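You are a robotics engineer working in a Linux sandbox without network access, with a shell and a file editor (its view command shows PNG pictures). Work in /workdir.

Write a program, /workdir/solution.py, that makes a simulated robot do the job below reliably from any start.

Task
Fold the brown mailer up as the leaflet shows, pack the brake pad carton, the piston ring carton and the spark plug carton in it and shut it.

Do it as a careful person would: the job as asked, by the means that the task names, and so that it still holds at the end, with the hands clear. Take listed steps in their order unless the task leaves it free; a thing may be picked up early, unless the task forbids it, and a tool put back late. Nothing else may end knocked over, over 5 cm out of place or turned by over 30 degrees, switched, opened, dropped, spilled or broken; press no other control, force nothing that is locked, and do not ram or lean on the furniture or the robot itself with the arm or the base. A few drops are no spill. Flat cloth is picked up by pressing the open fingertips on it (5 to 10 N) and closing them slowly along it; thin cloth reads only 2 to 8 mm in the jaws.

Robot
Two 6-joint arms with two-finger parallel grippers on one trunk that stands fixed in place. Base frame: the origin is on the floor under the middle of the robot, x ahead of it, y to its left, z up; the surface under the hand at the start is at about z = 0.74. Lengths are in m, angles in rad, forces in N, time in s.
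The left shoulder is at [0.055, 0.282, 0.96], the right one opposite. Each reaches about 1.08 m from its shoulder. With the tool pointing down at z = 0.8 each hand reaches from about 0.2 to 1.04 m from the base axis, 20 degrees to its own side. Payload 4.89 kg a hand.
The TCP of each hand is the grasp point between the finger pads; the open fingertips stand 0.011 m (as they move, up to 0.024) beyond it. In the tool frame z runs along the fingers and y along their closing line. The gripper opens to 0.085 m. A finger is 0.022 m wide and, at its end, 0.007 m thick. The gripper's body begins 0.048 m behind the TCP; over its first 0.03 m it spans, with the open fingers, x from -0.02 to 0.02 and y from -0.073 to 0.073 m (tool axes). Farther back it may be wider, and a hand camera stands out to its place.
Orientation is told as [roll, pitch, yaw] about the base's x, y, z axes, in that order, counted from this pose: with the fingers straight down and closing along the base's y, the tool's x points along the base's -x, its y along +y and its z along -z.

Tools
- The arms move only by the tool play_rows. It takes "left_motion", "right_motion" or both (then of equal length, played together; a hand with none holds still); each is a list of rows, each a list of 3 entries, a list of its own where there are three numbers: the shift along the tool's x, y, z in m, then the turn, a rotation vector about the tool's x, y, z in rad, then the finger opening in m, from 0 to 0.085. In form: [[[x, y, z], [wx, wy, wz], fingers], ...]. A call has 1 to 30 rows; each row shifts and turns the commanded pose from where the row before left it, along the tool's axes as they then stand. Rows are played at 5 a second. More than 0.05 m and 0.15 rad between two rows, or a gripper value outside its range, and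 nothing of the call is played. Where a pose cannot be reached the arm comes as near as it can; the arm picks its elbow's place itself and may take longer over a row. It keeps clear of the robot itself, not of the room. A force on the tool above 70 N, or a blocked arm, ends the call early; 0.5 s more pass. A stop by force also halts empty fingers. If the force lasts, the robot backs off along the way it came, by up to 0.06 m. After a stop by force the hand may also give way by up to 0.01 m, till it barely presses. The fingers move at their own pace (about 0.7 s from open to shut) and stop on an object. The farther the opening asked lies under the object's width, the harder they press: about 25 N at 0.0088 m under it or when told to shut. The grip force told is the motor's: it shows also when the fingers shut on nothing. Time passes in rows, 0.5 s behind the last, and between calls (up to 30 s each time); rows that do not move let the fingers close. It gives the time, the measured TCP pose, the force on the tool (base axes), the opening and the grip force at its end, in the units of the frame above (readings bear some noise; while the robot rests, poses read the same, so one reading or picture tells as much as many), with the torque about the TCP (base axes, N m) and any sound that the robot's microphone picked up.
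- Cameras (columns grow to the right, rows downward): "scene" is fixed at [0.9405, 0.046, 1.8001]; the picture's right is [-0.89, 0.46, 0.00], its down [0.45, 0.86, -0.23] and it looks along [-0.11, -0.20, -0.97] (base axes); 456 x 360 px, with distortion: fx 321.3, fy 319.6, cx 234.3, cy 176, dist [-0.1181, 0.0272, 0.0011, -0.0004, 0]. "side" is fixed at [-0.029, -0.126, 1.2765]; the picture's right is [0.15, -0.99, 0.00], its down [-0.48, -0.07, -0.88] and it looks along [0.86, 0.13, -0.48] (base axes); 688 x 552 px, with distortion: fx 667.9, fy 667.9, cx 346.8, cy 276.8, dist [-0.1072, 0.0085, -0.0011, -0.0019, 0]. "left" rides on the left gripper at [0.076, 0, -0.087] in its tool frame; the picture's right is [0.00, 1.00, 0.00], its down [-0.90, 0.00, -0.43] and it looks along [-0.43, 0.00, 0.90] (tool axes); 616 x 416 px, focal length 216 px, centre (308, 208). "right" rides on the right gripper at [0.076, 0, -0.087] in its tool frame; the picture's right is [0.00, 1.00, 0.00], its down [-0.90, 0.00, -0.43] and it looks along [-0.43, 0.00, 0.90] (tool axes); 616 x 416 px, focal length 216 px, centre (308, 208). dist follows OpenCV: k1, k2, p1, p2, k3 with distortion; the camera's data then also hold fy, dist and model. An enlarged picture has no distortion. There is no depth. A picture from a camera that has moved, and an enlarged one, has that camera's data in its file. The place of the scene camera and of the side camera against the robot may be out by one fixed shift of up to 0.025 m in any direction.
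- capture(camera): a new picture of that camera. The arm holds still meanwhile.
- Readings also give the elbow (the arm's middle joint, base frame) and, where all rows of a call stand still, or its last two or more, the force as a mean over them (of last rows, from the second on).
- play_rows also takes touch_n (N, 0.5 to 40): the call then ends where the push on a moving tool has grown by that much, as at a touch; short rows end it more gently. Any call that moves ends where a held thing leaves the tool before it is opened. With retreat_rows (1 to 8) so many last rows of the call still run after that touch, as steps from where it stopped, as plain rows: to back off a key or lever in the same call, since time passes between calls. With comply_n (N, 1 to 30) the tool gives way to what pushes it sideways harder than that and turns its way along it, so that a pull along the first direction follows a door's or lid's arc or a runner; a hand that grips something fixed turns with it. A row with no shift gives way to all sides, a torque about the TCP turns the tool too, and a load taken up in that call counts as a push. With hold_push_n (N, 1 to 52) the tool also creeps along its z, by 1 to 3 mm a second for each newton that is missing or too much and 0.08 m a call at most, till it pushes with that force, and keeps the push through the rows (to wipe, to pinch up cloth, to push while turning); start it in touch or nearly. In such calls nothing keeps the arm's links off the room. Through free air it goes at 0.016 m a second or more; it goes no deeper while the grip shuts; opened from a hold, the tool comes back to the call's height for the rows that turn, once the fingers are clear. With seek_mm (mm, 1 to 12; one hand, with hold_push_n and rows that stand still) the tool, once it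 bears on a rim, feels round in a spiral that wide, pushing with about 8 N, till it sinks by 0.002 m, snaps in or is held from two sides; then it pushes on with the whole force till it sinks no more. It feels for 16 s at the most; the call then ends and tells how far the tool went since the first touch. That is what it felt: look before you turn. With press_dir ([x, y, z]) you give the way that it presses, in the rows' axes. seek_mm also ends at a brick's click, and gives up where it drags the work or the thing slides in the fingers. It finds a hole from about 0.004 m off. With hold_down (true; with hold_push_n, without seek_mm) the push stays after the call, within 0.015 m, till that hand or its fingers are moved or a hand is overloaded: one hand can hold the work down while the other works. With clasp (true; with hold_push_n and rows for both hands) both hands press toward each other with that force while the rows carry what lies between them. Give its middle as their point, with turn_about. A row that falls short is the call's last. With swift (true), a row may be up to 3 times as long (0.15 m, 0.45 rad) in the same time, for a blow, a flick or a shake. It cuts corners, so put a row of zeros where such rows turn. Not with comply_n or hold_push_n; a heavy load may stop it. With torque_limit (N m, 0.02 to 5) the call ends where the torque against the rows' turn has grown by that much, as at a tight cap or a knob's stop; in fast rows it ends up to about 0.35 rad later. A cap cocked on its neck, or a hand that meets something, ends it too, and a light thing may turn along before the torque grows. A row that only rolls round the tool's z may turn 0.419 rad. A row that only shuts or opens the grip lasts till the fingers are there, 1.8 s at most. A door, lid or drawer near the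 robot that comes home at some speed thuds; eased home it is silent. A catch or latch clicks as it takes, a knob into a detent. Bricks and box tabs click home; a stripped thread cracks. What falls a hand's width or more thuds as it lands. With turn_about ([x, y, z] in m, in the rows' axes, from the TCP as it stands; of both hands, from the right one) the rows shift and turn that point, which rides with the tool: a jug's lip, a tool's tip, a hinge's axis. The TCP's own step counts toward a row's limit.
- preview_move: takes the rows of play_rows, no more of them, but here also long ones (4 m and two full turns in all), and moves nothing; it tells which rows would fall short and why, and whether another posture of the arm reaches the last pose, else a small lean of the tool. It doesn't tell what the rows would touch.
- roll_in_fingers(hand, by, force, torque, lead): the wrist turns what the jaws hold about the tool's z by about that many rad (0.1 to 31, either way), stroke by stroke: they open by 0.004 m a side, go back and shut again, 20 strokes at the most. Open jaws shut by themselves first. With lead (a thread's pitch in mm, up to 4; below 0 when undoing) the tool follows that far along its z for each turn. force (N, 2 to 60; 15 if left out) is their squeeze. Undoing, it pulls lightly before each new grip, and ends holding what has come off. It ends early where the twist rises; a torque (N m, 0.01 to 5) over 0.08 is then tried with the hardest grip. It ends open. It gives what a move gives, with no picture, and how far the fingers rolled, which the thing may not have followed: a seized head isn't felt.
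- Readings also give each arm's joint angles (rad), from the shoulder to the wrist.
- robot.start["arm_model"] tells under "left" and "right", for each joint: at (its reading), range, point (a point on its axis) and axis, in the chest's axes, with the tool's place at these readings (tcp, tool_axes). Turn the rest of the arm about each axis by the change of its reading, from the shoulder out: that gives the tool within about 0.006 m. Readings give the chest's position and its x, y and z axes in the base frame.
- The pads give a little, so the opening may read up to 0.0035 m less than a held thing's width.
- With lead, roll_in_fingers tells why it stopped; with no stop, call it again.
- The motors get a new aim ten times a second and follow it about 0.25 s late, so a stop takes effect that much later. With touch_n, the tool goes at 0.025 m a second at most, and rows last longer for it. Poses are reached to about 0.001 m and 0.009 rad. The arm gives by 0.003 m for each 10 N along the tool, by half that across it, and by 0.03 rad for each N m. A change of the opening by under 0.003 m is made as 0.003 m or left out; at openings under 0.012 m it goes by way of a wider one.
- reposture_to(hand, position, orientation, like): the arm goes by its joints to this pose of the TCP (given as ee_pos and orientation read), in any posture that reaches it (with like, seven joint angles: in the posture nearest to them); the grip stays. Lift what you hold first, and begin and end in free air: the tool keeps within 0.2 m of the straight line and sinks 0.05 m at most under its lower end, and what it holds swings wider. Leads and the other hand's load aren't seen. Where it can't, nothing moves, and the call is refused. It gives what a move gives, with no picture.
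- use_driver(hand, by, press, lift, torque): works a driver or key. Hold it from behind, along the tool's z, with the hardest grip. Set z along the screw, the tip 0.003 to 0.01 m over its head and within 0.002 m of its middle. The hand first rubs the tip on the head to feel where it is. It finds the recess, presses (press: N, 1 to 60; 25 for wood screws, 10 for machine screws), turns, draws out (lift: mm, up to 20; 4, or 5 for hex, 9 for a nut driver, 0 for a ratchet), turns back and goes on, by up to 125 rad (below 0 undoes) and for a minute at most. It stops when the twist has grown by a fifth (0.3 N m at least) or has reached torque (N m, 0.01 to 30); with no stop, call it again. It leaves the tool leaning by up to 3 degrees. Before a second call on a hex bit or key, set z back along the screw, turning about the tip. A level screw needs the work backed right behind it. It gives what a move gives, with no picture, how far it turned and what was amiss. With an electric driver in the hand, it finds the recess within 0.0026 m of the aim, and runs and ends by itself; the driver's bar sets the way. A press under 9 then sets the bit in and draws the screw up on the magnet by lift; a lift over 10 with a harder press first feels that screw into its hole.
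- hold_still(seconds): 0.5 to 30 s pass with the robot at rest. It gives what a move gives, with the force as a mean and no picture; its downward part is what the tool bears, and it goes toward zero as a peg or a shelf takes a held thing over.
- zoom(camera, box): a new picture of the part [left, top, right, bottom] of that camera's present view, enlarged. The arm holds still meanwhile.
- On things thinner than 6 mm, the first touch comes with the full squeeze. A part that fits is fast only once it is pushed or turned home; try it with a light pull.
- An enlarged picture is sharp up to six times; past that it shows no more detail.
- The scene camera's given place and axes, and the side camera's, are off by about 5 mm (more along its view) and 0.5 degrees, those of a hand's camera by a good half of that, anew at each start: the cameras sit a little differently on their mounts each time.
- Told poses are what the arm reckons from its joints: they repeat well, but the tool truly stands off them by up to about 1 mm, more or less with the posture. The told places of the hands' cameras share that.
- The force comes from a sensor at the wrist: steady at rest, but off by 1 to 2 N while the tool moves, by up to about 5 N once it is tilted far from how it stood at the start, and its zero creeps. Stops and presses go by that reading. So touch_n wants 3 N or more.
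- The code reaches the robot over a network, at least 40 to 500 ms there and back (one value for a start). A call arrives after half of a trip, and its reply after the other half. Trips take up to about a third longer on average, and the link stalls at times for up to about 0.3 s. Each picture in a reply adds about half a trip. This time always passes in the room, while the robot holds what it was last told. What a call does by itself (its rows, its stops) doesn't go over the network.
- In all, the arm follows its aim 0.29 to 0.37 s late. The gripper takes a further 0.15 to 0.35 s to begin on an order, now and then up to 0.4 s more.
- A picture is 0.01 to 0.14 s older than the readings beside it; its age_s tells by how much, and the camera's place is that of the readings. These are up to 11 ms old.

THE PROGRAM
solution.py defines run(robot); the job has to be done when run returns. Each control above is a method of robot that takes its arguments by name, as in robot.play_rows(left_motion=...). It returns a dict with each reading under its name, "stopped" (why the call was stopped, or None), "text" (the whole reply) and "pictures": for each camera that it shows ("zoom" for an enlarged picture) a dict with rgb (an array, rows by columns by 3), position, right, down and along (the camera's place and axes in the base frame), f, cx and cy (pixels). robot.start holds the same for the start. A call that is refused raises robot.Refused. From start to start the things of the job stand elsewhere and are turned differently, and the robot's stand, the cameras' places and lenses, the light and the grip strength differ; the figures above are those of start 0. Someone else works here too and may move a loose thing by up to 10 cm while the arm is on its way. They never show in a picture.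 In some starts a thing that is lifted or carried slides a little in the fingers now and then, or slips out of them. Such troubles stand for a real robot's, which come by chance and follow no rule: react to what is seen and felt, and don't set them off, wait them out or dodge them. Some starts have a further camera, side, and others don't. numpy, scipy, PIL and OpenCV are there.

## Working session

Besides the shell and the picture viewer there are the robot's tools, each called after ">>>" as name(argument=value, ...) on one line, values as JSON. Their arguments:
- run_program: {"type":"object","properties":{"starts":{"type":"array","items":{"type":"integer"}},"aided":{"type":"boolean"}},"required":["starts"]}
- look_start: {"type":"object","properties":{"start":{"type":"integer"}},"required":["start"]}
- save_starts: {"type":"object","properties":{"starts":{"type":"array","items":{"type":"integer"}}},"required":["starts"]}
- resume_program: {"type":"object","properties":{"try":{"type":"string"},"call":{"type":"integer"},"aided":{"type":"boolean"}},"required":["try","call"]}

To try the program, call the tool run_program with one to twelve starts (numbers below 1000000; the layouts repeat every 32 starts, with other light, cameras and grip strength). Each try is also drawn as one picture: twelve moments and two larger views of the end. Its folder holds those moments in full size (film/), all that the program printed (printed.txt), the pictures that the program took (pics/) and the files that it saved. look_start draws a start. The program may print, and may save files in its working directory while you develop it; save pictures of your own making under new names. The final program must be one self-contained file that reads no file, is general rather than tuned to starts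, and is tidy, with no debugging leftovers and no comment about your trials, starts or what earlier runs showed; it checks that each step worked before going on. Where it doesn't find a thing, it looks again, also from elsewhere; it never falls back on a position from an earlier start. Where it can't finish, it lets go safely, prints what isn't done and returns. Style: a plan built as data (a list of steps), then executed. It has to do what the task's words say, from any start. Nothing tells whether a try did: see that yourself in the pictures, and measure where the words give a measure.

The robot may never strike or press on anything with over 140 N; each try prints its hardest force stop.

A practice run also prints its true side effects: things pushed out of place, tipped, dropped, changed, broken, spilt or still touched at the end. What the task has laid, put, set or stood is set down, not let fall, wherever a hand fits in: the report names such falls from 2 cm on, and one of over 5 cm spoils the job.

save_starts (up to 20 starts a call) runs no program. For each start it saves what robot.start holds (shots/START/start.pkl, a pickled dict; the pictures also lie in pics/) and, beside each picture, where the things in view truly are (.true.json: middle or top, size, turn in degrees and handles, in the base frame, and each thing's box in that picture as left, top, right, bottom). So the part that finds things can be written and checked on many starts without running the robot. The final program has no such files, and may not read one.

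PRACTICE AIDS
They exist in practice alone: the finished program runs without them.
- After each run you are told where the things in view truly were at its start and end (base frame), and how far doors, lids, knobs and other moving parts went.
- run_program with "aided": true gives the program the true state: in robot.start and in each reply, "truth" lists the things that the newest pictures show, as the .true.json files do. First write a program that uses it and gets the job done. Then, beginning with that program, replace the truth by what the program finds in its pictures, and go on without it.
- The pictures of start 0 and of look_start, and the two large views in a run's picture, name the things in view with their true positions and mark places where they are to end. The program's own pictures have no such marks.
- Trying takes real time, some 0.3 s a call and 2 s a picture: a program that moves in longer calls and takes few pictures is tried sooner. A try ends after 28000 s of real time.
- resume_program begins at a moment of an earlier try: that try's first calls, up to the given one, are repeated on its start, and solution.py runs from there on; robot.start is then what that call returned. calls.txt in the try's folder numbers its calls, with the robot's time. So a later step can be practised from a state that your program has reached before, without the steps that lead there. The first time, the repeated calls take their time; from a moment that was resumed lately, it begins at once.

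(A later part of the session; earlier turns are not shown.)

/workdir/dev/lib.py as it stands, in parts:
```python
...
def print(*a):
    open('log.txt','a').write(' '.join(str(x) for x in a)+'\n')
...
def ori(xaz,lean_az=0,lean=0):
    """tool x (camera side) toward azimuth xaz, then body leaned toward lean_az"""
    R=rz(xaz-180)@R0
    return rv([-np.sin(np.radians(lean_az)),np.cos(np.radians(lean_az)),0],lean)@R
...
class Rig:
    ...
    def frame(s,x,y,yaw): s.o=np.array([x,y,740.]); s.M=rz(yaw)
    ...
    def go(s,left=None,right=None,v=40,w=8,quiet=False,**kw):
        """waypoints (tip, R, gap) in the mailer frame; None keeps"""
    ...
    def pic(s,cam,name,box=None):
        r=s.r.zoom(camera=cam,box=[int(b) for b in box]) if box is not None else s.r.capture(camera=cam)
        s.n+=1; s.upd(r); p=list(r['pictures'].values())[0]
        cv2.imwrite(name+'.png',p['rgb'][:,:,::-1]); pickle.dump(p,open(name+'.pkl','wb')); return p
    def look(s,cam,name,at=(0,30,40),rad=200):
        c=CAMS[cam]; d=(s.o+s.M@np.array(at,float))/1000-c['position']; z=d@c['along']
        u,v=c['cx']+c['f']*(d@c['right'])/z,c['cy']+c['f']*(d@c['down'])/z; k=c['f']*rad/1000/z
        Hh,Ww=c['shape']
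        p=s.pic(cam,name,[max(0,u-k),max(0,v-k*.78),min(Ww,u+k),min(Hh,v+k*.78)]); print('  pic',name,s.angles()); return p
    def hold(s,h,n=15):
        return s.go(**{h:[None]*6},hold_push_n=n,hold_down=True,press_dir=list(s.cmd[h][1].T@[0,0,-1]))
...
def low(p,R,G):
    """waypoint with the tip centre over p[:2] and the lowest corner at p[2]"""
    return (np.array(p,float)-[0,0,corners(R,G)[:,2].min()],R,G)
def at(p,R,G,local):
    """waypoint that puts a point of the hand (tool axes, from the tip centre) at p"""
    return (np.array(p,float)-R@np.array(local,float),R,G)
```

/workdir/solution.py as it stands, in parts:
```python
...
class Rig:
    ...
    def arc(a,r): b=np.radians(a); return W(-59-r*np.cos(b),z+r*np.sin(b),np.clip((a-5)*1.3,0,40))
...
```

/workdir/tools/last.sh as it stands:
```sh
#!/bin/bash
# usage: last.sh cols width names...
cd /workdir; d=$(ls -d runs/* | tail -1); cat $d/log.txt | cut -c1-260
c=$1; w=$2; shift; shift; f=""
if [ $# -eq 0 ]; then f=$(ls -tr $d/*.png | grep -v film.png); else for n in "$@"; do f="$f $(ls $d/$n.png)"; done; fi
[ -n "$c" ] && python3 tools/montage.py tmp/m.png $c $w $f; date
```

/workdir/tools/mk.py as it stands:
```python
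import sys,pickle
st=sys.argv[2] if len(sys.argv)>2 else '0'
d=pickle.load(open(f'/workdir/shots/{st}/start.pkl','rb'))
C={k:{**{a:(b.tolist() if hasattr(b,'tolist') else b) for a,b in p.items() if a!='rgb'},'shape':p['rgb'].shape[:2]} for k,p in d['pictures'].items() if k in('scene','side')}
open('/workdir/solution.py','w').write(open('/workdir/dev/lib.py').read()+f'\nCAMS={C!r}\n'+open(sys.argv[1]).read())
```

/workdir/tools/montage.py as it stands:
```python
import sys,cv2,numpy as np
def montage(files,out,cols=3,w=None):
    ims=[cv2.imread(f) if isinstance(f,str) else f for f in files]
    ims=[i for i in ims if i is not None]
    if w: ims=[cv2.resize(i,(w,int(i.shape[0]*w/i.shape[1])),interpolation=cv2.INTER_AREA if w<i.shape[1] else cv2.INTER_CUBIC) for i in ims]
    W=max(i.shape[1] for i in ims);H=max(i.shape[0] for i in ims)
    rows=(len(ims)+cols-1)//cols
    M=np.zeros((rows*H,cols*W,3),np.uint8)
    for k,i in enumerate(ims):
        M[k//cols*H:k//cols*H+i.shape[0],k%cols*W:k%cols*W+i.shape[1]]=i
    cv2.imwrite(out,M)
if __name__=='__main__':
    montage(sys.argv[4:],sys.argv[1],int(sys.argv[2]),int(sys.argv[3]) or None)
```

```bash
cd /workdir && tools/last.sh 3 450
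```

```text
#1 t5 L 0.5,5.1,10.3 F -1,0,-1 g85 R 27.3,-128.8,1.3 F 0,-0,0 g0 |  @(0,0,1) -45 tilt0
#2 t7 L 0.7,5.3,7.1 F -11,-5,35 g86 R 27.1,-129.6,1.9 F -0,-0,0 g0 |  @(0,0,1) -45 tilt0
   >> ['stopped in row 4 (right hand): the force on the tool changed by as much as was asked; the ']
#4 t10 L 1.7,6.7,6.9 F -8,-3,35 g86 R 28.0,-120.3,-0.3 F 2,-14,3 g0 ERR0,-5,-0 |  @(1,2,1) -45 tilt0
#5 t12 L 1.9,7.8,6.8 F -7,-0,35 g86 ERR1,2,-0 R 28.6,-118.7,4.4 F 3,-11,-1 g0 ERR1,-4,-2 | F=7 @(1,3,1) -45 tilt0
#6 t14 L 2.1,8.8,7.0 F -6,2,35 g86 ERR1,4,-0 R 28.8,-114.2,12.3 F 6,-13,-1 g0 ERR1,-4,-2 | F=19 @(1,4,1) -45 tilt0
#7 t16 L 2.2,9.1,7.0 F -6,2,35 g86 ERR1,4,-0 R 27.7,-101.4,22.2 F 4,-7,-2 g0 ERR-0,-2,-2 | F=38 @(1,4,1) -45 tilt0
  pic a F=38 @(1,4,1) -45 tilt0
#9 t20 L 2.2,9.0,7.0 F -5,2,35 g86 ERR2,4,-0 R 28.0,-132.5,7.2 F 3,-1,0 g0 | F=17 @(1,4,1) -45 tilt0
#10 t22 L 2.3,9.1,7.0 F -5,2,35 g86 ERR2,4,-0 R 27.4,-91.3,30.6 F 3,-6,-3 g0 | F=53 @(1,4,1) -45 tilt0
#11 t24 L 2.3,9.1,7.0 F -5,2,35 g86 ERR2,4,-0 R 27.5,-132.9,7.0 F 3,-1,1 g0 | F=25 @(1,4,1) -45 tilt0
#12 t27 L 2.3,9.1,7.0 F -5,2,34 g86 ERR2,4,-0 R 27.6,-69.1,39.0 F 2,-6,0 g0 | F=83 @(1,4,1) -45 tilt0
#13 t29 L 2.3,9.1,7.0 F -5,2,34 g86 ERR2,4,-0 R 27.2,-132.7,6.9 F 3,-1,2 g0 | F=42 @(1,4,1) -45 tilt0
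#14 t32 L 2.4,9.0,7.0 F -4,2,34 g86 ERR2,4,-0 R 27.6,-57.3,38.5 F 3,-5,3 g0 | F=98 @(1,4,1) -45 tilt0
#15 t34 L 2.4,9.0,7.0 F -4,2,35 g86 ERR2,4,-0 R 27.3,-132.7,6.8 F 3,-1,1 g0 | F=50 @(1,4,1) -45 tilt0
#16 t37 L 2.4,9.1,7.0 F -4,2,35 g86 ERR2,4,-0 R 27.3,-46.2,34.6 F 4,-5,3 g0 | F=113 @(1,4,1) -45 tilt0
#17 t40 L 2.4,9.1,7.0 F -5,2,35 g86 ERR2,4,-0 R 27.5,-132.9,6.6 F 3,-1,1 g0 | F=59 @(1,4,1) -45 tilt0
#18 t43 L 2.4,9.1,7.0 F -4,2,34 g86 ERR2,4,-0 R 27.7,-36.6,27.8 F 5,-4,4 g0 | F=130 @(1,4,1) -45 tilt0
  pic b F=130 @(1,4,1) -45 tilt0
#20 t46 L 2.4,9.1,7.0 F -4,2,34 g86 ERR2,4,-0 R 27.3,-132.4,6.8 F 3,-0,0 g0 | F=68 @(1,4,1) -45 tilt0
  pic c F=68 @(1,4,1) -45 tilt0
#22 t57 L 2.5,9.0,6.9 F -4,2,34 g86 ERR2,4,-0 R 27.5,-132.8,6.7 F 3,-0,1 g0 | F=68 @(1,4,1) -45 tilt0
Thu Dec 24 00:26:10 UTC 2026
```

View /workdir/tmp/m.png

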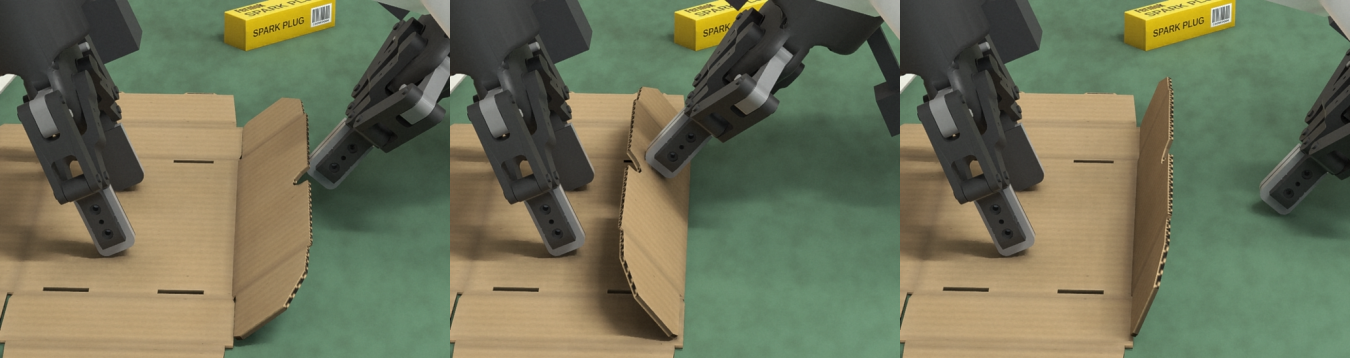

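```bash
cd /workdir
cat > dev/e5.py <<'E'
def run(robot):
    g=Rig(robot); g.frame(774,-45,-45)
    X=28
    def W(y,z,lean): return at([X,y,z],ori(-90,-90,lean),0,[-11,0,0])
    def fl(a,r=42): 
        b=np.radians(a); return W(-59-r*np.cos(b)-1.5*np.sin(b),1.5+r*np.sin(b)-1.5*np.cos(b),np.interp(a,[130,170],[40,15]))
    RL=ori(90,90,25)
    g.go(left=[low([0,5,10],RL,85),low([0,35,10],RL,85),low([0,35,5],RL,85)]); g.hold('left',25)
    for a in (150,170,185):
        g.go(right=[fl(x) for x in np.linspace(60,a,9)]+[None,None],v=14)
        if a==185: g.look('side','b',(0,-60,30),130)
        g.go(right=[fl(x) for x in np.linspace(a,55,6)],v=25)
    g.look('side','c',(0,-60,30),130)
    R=ori(-90,-90,5)
    g.go(right=[([X,-100,80],R),([X,-25,80],R),([X,-25,45],R)])
    for a in (80,65,45):
        g.go(right=[([X,-59+12.5-43.5/np.tan(np.radians(max(a,60))),45 if a>50 else 27],R),None,None],v=8)
        g.go(right=[([X,-30,45],R),None],v=15)
E
python3 tools/mk.py dev/e5.py 13
```

```text
(no output)
```

>>> resume_program(try="012_start13", call=21, aided=true)

```text
start 13: the program ran to its end; ended at 81 s after 17 calls; force stops 0; side effects: mailer is still touched; picture: runs/013_start13/film.png
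truly, at the start (base frame, m): brown mailer middle [0.77, -0.047, 0.741], turned -45.0 degrees; brake pad carton middle [0.56, 0.174, 0.751], turned -88.0 degrees; brown mailer inside top [0.773, -0.044, 0.743], turned -45.0 degrees; piston ring carton middle [0.737, 0.234, 0.749], turned 24.0 degrees; spark plug carton middle [0.96, -0.347, 0.752], turned -93.0 degrees; brown mailer right front ear middle [0.796, -0.192, 0.741], turned to -0.0 degrees (shut 90.0, open 0.0); brown mailer front wall middle [0.71, -0.107, 0.741], turned to 0.0 degrees (shut 90.0, open 0.0); brown mailer left inner wall middle [0.64, 0.084, 0.741], turned to 0.0 degrees (shut 90.0, open 0.0); brown mailer left wall top middle [0.661, 0.063, 0.741], turned to 0.0 degrees (shut 90.0, open 0.0); brown mailer left back ear middle [0.745, 0.098, 0.741], turned to 0.0 degrees (shut 90.0, open 0.0); brown mailer left outer wall middle [0.682, 0.042, 0.741], turned to -0.0 degrees (shut 90.0, open 0.0); brown mailer left front ear middle [0.625, -0.021, 0.741], turned to -0.0 degrees (shut 90.0, open 0.0); brown mailer right outer wall middle [0.859, -0.135, 0.741], turned to -0.0 degrees (shut 90.0, open 0.0); brown mailer left lid wing middle [0.817, 0.149, 0.741], turned to 0.0 degrees (shut 90.0, open 0.0); brown mailer right wall top middle [0.88, -0.157, 0.741], turned to 0.0 degrees (shut 90.0, open 0.0); brown mailer right inner wall middle [0.9, -0.177, 0.741], turned to 0.0 degrees (shut 90.0, open 0.0)
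truly, at the end (base frame, m): brown mailer middle [0.792, -0.028, 0.741], turned -46.0 degrees; brake pad carton middle [0.56, 0.174, 0.751], turned -88.0 degrees; brown mailer inside top [0.795, -0.025, 0.743], turned -46.0 degrees; piston ring carton middle [0.737, 0.234, 0.749], turned 24.0 degrees; spark plug carton middle [0.96, -0.347, 0.752], turned -93.0 degrees; brown mailer front wall middle [0.739, -0.081, 0.762], turned to 52.0 degrees (shut 90.0, open 0.0); brown mailer back wall middle [0.854, 0.032, 0.742], turned to 0.2 degrees (shut 90.0, open 0.0); brown mailer right front ear middle [0.822, -0.168, 0.76], turned to -6.1 degrees (shut 90.0, open 0.0); brown mailer left outer wall middle [0.705, 0.061, 0.742], turned to 0.2 degrees (shut 90.0, open 0.0); brown mailer right outer wall middle [0.88, -0.118, 0.742], turned to 0.2 degrees (shut 90.0, open 0.0); brown mailer left back ear middle [0.768, 0.117, 0.742], turned to 0.8 degrees (shut 90.0, open 0.0); brown mailer right back ear middle [0.937, -0.056, 0.742], turned to 1.1 degrees (shut 90.0, open 0.0); brown mailer left front ear middle [0.653, 0.004, 0.76], turned to -6.1 degrees (shut 90.0, open 0.0); brown mailer right wall top middle [0.901, -0.139, 0.742], turned to 0.0 degrees (shut 90.0, open 0.0); brown mailer left wall top middle [0.684, 0.082, 0.742], turned to -0.1 degrees (shut 90.0, open 0.0); brown mailer lid middle [0.914, 0.09, 0.742], turned to -0.2 degrees (shut 90.0, open 0.0)
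truly, parts that move: brown mailer right front ear turns from 90 (shut) to 0 (open) degrees: -0 at the start, -23 to -0 on the way, -6.1 at the end; brown mailer front wall turns from 90 (shut) to 0 (open) degrees: 0 at the start, 0 to 145.4 on the way, 52 at the end; brown mailer left inner wall turns from 90 (shut) to 0 (open) degrees: 0 at the start, 0 to 0 on the way, 0 at the end; brown mailer left wall top turns from 90 (shut) to 0 (open) degrees: 0 at the start, -0.1 to 0 on the way, -0.1 at the end; brown mailer left back ear turns from 90 (shut) to 0 (open) degrees: 0 at the start, 0 to 0.9 on the way, 0.8 at the end; brown mailer left outer wall turns from 90 (shut) to 0 (open) degrees: -0 at the start, -0 to 1 on the way, 0.2 at the end; brown mailer left front ear turns from 90 (shut) to 0 (open) degrees: -0 at the start, -23 to -0 on the way, -6.1 at the end; brown mailer right outer wall turns from 90 (shut) to 0 (open) degrees: -0 at the start, -0 to 0.5 on the way, 0.2 at the end
```

```bash
cd /workdir && tools/last.sh 3 450
```

```text
#1 t48 L 0.5,28.3,5.7 F -2,-12,29 g88 ERR0,-7,-4 R 26.0,-136.9,7.0 F 4,-2,2 g0 | F=68 RBE=1 LO=1 @(1,23,1) -46 tilt0
#2 t50 L 0.6,28.5,5.7 F -2,-10,26 g88 R 26.1,-136.9,7.0 F 3,-0,2 g0 | F=68 RBE=1 LO=1 @(1,23,1) -46 tilt0
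#3 t54 L 0.3,29.3,5.7 F -1,-8,24 g88 R 29.0,-34.1,19.3 F 3,-5,4 g0 | F=119 RBE=1 LO=1 @(1,23,1) -46 tilt0
#4 t56 L 0.3,29.6,5.7 F -2,-7,24 g88 R 28.2,-92.9,27.0 F 3,-1,1 g0 | F=68 RBE=1 LO=1 @(1,24,1) -46 tilt0
#5 t59 L 0.3,29.8,5.7 F -1,-7,26 g88 R 29.5,-29.4,14.2 F 2,-8,14 g0 ERR1,-1,7 | F=138 LFE=-7 RFE=-7 RBE=1 @(1,24,1) -46 tilt0
#6 t61 L 0.5,30.3,5.8 F -3,-7,27 g88 R 28.2,-93.3,27.0 F 3,-1,1 g0 | F=75 RBE=1 @(1,24,1) -46 tilt0
#7 t65 L 0.3,30.6,5.8 F -1,-6,25 g88 R 29.1,-27.9,11.2 F -1,-10,30 g0 ERR1,-0,15 | F=145 LFE=-21 RFE=-21 RBE=1 @(1,24,1) -46 tilt0
  pic b F=145 LFE=-23 RFE=-23 RBE=1 @(1,24,1) -46 tilt0
#9 t67 L 0.5,30.6,5.8 F -2,-6,26 g88 R 28.7,-92.9,27.8 F 3,-2,0 g0 | F=81 LFE=-9 RFE=-9 RBE=1 @(1,24,1) -46 tilt0
  pic c F=81 LFE=-9 RFE=-9 RBE=1 @(1,24,1) -46 tilt0
#11 t70 L 0.5,30.8,5.8 F -2,-7,26 g88 R 28.5,-25.7,43.7 F 1,-1,0 g0 | F=81 LFE=-9 RFE=-9 RBE=1 @(1,25,1) -46 tilt0
#12 t72 L 0.5,30.8,5.8 F -2,-5,24 g88 R 28.3,-54.2,44.0 F 1,1,1 g0 | F=52 LFE=-6 RFE=-6 RBE=1 @(1,25,1) -46 tilt0
#13 t73 L 0.6,30.9,5.8 F -1,-6,25 g88 R 28.3,-30.5,43.6 F 0,-1,0 g0 | F=64 LFE=-6 RFE=-6 RBE=1 @(1,25,1) -46 tilt0
#14 t76 L 0.6,30.9,5.8 F -2,-5,24 g88 R 28.3,-67.0,43.9 F 0,-0,3 g0 | F=52 LFE=-6 RFE=-6 RBE=1 @(1,25,1) -46 tilt0
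#15 t77 L 0.4,30.9,5.8 F -1,-5,24 g88 R 29.0,-28.6,53.4 F 0,-0,20 g0 ERR1,1,8 | F=96 LFE=-6 RFE=-6 RBE=1 @(1,25,1) -46 tilt0
#16 t79 L 0.6,31.0,5.8 F -2,-6,26 g88 ERR-0,3,0 R 28.8,-72.3,26.0 F 1,1,1 g0 | F=26 LFE=-2 RFE=-2 RBE=1 @(1,25,1) -46 tilt0
#17 t81 L 1.0,31.0,5.8 F -2,-6,26 g88 ERR0,3,0 R 28.2,-30.3,43.0 F 1,-1,-1 g0 | F=52 LFE=-6 RFE=-6 RBE=1 @(1,25,1) -46 tilt0
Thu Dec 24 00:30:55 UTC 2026
```

View /workdir/tmp/m.png

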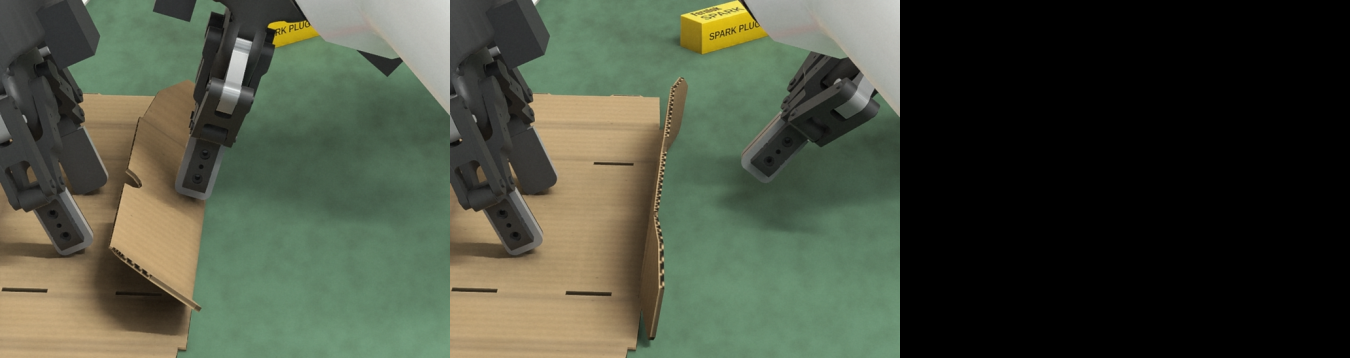

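```bash
cd /workdir
cat > tools/tables.py <<'E'
import sys;sys.path[:0]=['tools']
import numpy as np,cv2,pickle,json,glob
from montage import montage
def proj(p,P):
    d=P-p['position'];z=d@p['along'];z=np.where(z>1e-3,z,np.nan);x=d@p['right']/z;y=d@p['down']/z
    if p.get('dist') is not None:
        k1,k2,p1,p2,k3=p['dist'];r=x*x+y*y;r=np.where(r<1.5,r,np.nan);f=1+k1*r+k2*r*r+k3*r**3
        x,y=x*f+2*p1*x*y+p2*(r+2*x*x),y*f+p1*(r+2*y*y)+2*p2*x*y
    return p['cx']+p['f']*x-.5,p['cy']+p.get('fy',p['f'])*y-.5
if __name__=='__main__':
  ims=[]
  for s in range(32):
    d=pickle.load(open(f'shots/{s}/start.pkl','rb'));p=d['pictures']['scene']
    Y,X=np.meshgrid(np.arange(.6,-.9,-.004),np.arange(1.7,.2,-.004))
    u,v=proj(p,np.dstack([X,Y,X*0+.74]))
    im=cv2.remap(p['rgb'][:,:,::-1].copy(),np.nan_to_num(u,nan=-9).astype('f'),np.nan_to_num(v,nan=-9).astype('f'),cv2.INTER_LINEAR)
    f=im.astype(float);m=((f[...,1]>1.15*f[...,2])&(f[...,1]>1.05*f[...,0])).astype('u1')
    m=cv2.morphologyEx(m,cv2.MORPH_OPEN,np.ones((2,2)))
    n,l,st,_=cv2.connectedComponentsWithStats(m);k=1+np.argmax(st[1:,4]);P=np.c_[X[l==k],Y[l==k]].astype('f')
    r=cv2.minAreaRect(P*1000);print(s,np.round(r[0]),np.round(r[1]),round(r[2]),p['rgb'].shape[:2],round(p['f']),np.round(p['position'],2),p.get('model'),d['pictures']['left']['rgb'].shape[:2],d['pictures']['left']['f'],d['pictures']['left'].get('dist'))
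    for x in np.arange(.2,1.7,.2): cv2.line(im,(0,int((1.7-x)/.004)),(8,int((1.7-x)/.004)),(255,255,255))
    cv2.drawMarker(im,(150,250),(255,255,0));cv2.putText(im,str(s),(10,20),0,.7,(0,255,255),2);ims.append(im)
  montage(ims,'tmp/m.png',8,240)
E
python3 tools/tables.py; python3 -c "import mujoco"
```

```text
0 [ 754. -300.] [1055. 1174.] 45 (360, 456) 321 [0.94 0.05 1.8 ] radial (416, 616) 216.3 None
1 [ 771. -307.] [ 950. 1130.] 45 (360, 456) 274 [ 1.04 -0.15  1.79] radial (416, 616) 216.3 None
2 [883. -73.] [ 547. 1096.] 44 (360, 456) 376 [ 0.72 -0.47  1.78] radial (416, 616) 216.3 None
3 [ 937. -142.] [ 549. 1092.] 45 (360, 456) 327 [ 0.64 -0.45  1.8 ] radial (416, 616) 216.3 None
4 [ 681. -316.] [ 985. 1136.] 44 (360, 456) 360 [ 0.88 -0.11  1.8 ] radial (416, 616) 216.3 None
5 [ 757. -304.] [1028. 1173.] 45 (360, 456) 320 [0.87 0.04 1.84] radial (416, 616) 216.3 None
6 [ 869. -153.] [ 549. 1089.] 45 (360, 456) 380 [ 0.63 -0.48  1.83] radial (416, 616) 216.3 None
7 [ 936. -182.] [ 546. 1083.] 45 (360, 456) 335 [ 0.63 -0.43  1.81] radial (416, 616) 216.3 None
8 [ 942. -128.] [ 564. 1135.] 45 (360, 456) 241 [ 0.01 -0.    1.49] radial (416, 616) 216.3 None
9 [ 754. -304.] [1021. 1157.] 45 (360, 456) 329 [ 0.98 -0.03  1.83] radial (416, 616) 216.3 None
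10 [ 824. -158.] [ 535. 1078.] 45 (360, 456) 388 [ 0.7  -0.54  1.75] radial (416, 616) 216.3 None
11 [643.  -9.] [546. 605.] 45 (360, 456) 440 [ 0.48 -0.6   2.1 ] radial (416, 616) 216.3 None
12 [899. -90.] [ 534. 1081.] 45 (360, 456) 264 [ 0.78 -0.03  1.86] radial (416, 616) 216.3 None
13 [870. -94.] [ 542. 1093.] 46 (360, 456) 323 [ 0.62 -0.3   1.77] radial (416, 616) 216.3 None
14 [880. -90.] [ 546. 1089.] 45 (360, 456) 332 [ 0.63 -0.35  1.76] radial (416, 616) 216.3 None
15 [ 890. -108.] [ 552. 1095.] 45 (360, 456) 289 [ 0.86 -0.22  1.8 ] radial (416, 616) 216.3 None
16 [ 885. -100.] [ 547. 1086.] 45 (360, 456) 237 [ 0.89 -0.22  1.83] radial (416, 616) 216.3 None
17 [876. -85.] [ 550. 1102.] 45 (360, 456) 440 [ 0.38 -0.35  2.07] radial (416, 616) 216.3 None
18 [ 906. -102.] [ 537. 1080.] 45 (360, 456) 353 [ 0.66 -0.49  1.8 ] radial (416, 616) 216.3 None
19 [ 815. -155.] [ 563. 1117.] 45 (360, 456) 257 [0.01 0.   1.48] radial (416, 616) 216.3 None
20 [ 898. -158.] [ 549. 1092.] 45 (360, 456) 304 [ 0.84 -0.33  1.85] radial (416, 616) 216.3 None
21 [ 878. -267.] [ 851. 1291.] 14 (360, 456) 327 [ 0.76 -0.02  1.83] radial (416, 616) 216.3 None
22 [ 831. -184.] [ 542. 1084.] 45 (360, 456) 311 [ 0.62 -0.56  1.75] radial (416, 616) 216.3 None
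23 [ 939. -167.] [ 543. 1095.] 45 (360, 456) 330 [ 0.84 -0.56  1.8 ] radial (416, 616) 216.3 None
24 [ 954. -456.] [216. 486.] 43 (360, 456) 272 [ 1.1  -0.23  1.79] radial (416, 616) 216.3 None
25 [753. -51.] [546. 594.] 45 (360, 456) 330 [ 0.65 -0.51  1.82] radial (416, 616) 216.3 None
26 [ 895. -223.] [ 543. 1083.] 45 (360, 456) 400 [ 0.52 -0.51  1.81] radial (416, 616) 216.3 None
27 [ 925. -187.] [ 552. 1103.] 45 (360, 456) 268 [ 0.01 -0.01  1.49] radial (416, 616) 216.3 None
28 [908. -95.] [ 546. 1081.] 46 (360, 456) 330 [ 0.8  -0.52  1.78] radial (416, 616) 216.3 None
29 [ 892. -168.] [ 554. 1103.] 45 (360, 456) 279 [ 0.64 -0.18  1.82] radial (416, 616) 216.3 None
30 [ 957. -531.] [795. 527.] 58 (360, 456) 332 [0.92 0.11 1.83] radial (416, 616) 216.3 None
31 [ 813. -146.] [ 549. 1091.] 46 (360, 456) 296 [ 0.64 -0.33  1.86] radial (416, 616) 216.3 None
```

View /workdir/tmp/m.png

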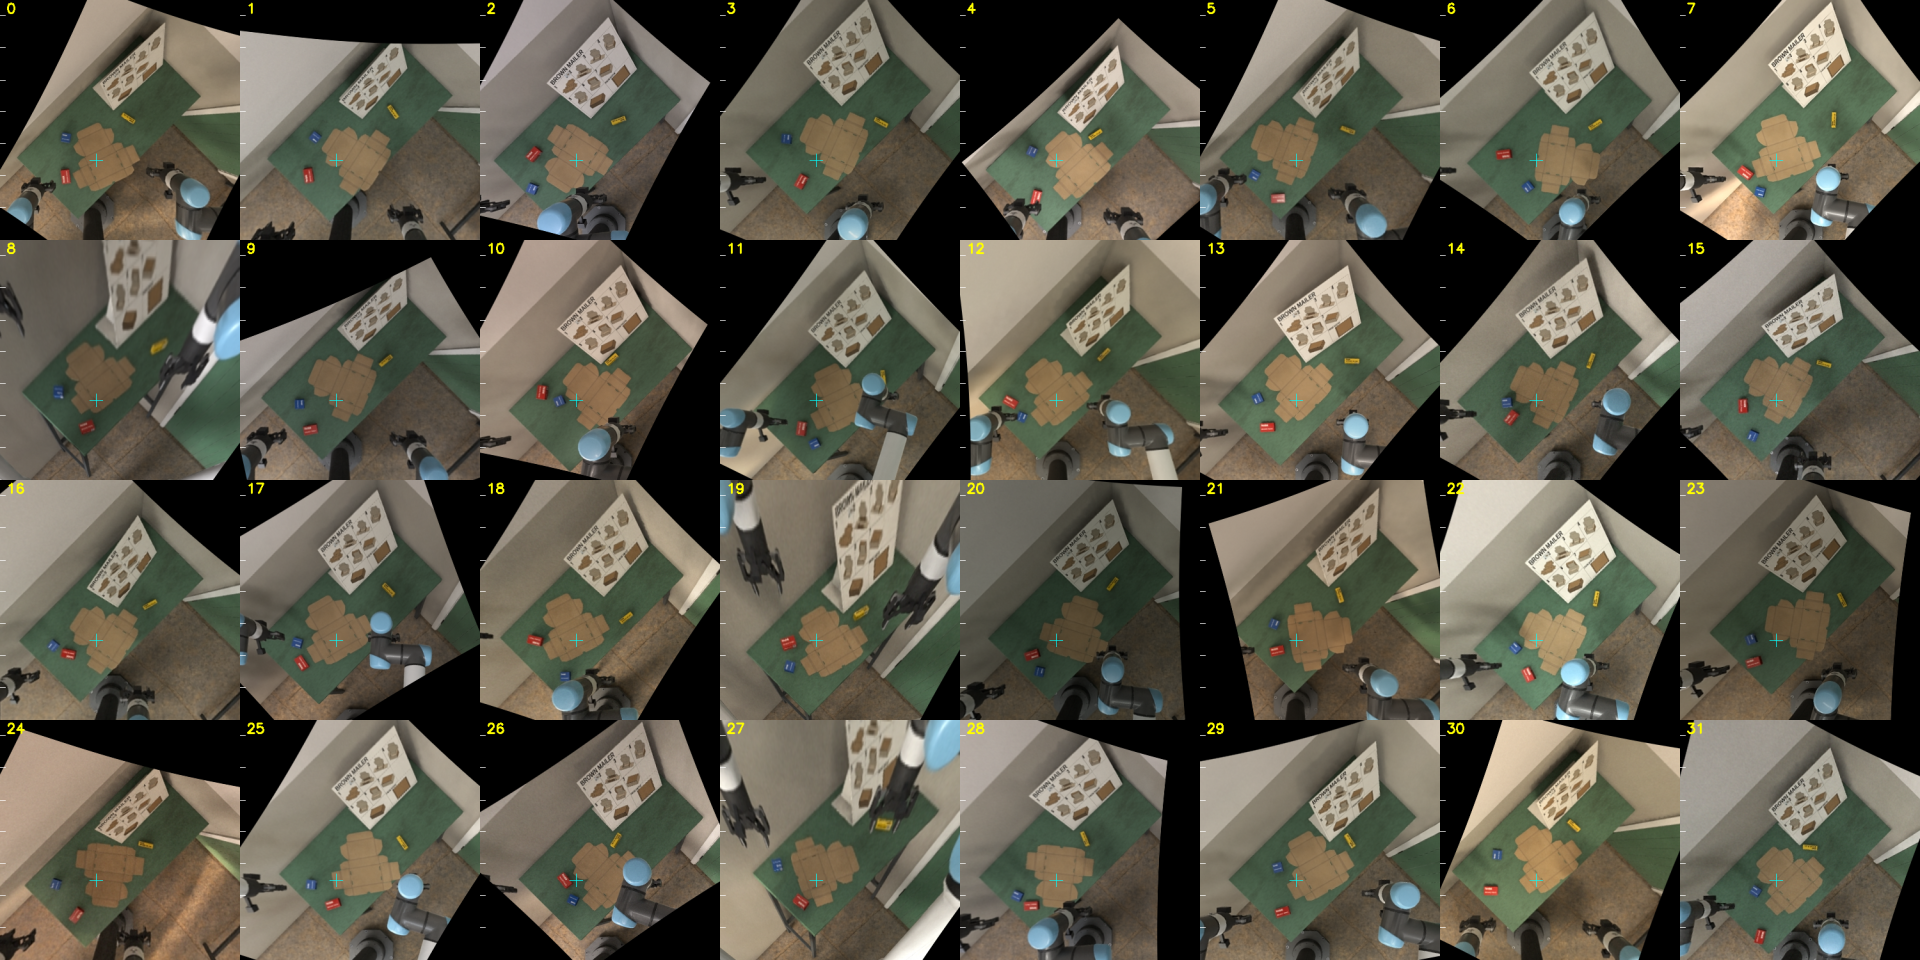

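```bash
cd /workdir
python3 tools/montage.py tmp/m.png 4 400 shots/{17,18,19,29}/pics/000_side.png
```

```text
(no output)
```

View /workdir/tmp/m.png

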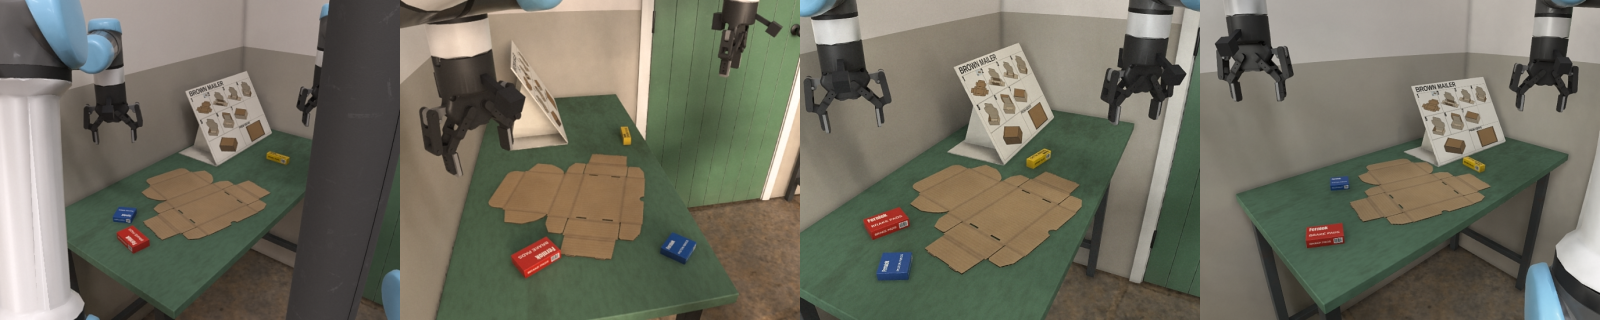

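```bash
cd /workdir && ls -la . dev tools runs | head -100
```

```text
.:
total 52
drwxr-xr-x  9 agent agent 4096 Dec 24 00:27 .
drwxr-xr-x 22 root  root  4096 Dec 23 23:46 ..
drwxr-xr-x  2 agent agent 4096 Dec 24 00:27 dev
drwxr-xr-x  2 agent agent 4096 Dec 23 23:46 pics
drwxr-xr-x 13 agent agent 4096 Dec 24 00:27 runs
drwxr-xr-x 34 agent agent 4096 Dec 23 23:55 shots
-rw-r--r--  1 agent agent 8519 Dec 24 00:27 solution.py
drwxr-xr-x  3 agent agent 4096 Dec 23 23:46 start0
drwxr-xr-x  2 agent agent 4096 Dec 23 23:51 tmp
drwxr-xr-x  2 agent agent 4096 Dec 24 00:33 tools

dev:
total 36
drwxr-xr-x 2 agent agent 4096 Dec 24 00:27 .
drwxr-xr-x 9 agent agent 4096 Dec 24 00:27 ..
-rw-r--r-- 1 agent agent  700 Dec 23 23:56 e1.py
-rw-r--r-- 1 agent agent 1263 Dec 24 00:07 e2.py
-rw-r--r-- 1 agent agent 1466 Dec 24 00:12 e3.py
-rw-r--r-- 1 agent agent 1282 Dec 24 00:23 e4.py
-rw-r--r-- 1 agent agent  918 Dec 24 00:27 e5.py
-rw-r--r-- 1 agent agent 6972 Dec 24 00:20 lib.py

runs:
total 52
drwxr-xr-x 13 agent agent 4096 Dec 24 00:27 .
drwxr-xr-x  9 agent agent 4096 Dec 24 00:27 ..
drwxr-xr-x  4 agent agent 4096 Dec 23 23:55 003_start0
drwxr-xr-x  4 agent agent 4096 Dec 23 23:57 004_start0
drwxr-xr-x  4 agent agent 4096 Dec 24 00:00 005_start13
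drwxr-xr-x  4 agent agent 4096 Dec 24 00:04 006_start13
drwxr-xr-x  4 agent agent 4096 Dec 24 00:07 007_start13
drwxr-xr-x  4 agent agent 4096 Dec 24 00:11 008_start13
drwxr-xr-x  4 agent agent 4096 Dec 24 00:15 009_start13
drwxr-xr-x  4 agent agent 4096 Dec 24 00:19 010_start13
drwxr-xr-x  4 agent agent 4096 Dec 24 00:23 011_start13
drwxr-xr-x  4 agent agent 4096 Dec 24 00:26 012_start13
drwxr-xr-x  4 agent agent 4096 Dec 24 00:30 013_start13

tools:
total 28
drwxr-xr-x 2 agent agent 4096 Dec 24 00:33 .
drwxr-xr-x 9 agent agent 4096 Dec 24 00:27 ..
-rwxr-xr-x 1 agent agent  335 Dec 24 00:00 last.sh
-rw-r--r-- 1 agent agent  412 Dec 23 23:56 mk.py
-rw-r--r-- 1 agent agent  690 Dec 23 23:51 montage.py
-rw-r--r-- 1 agent agent  865 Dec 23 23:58 rect.py
-rw-r--r-- 1 agent agent 1607 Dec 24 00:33 tables.py
```

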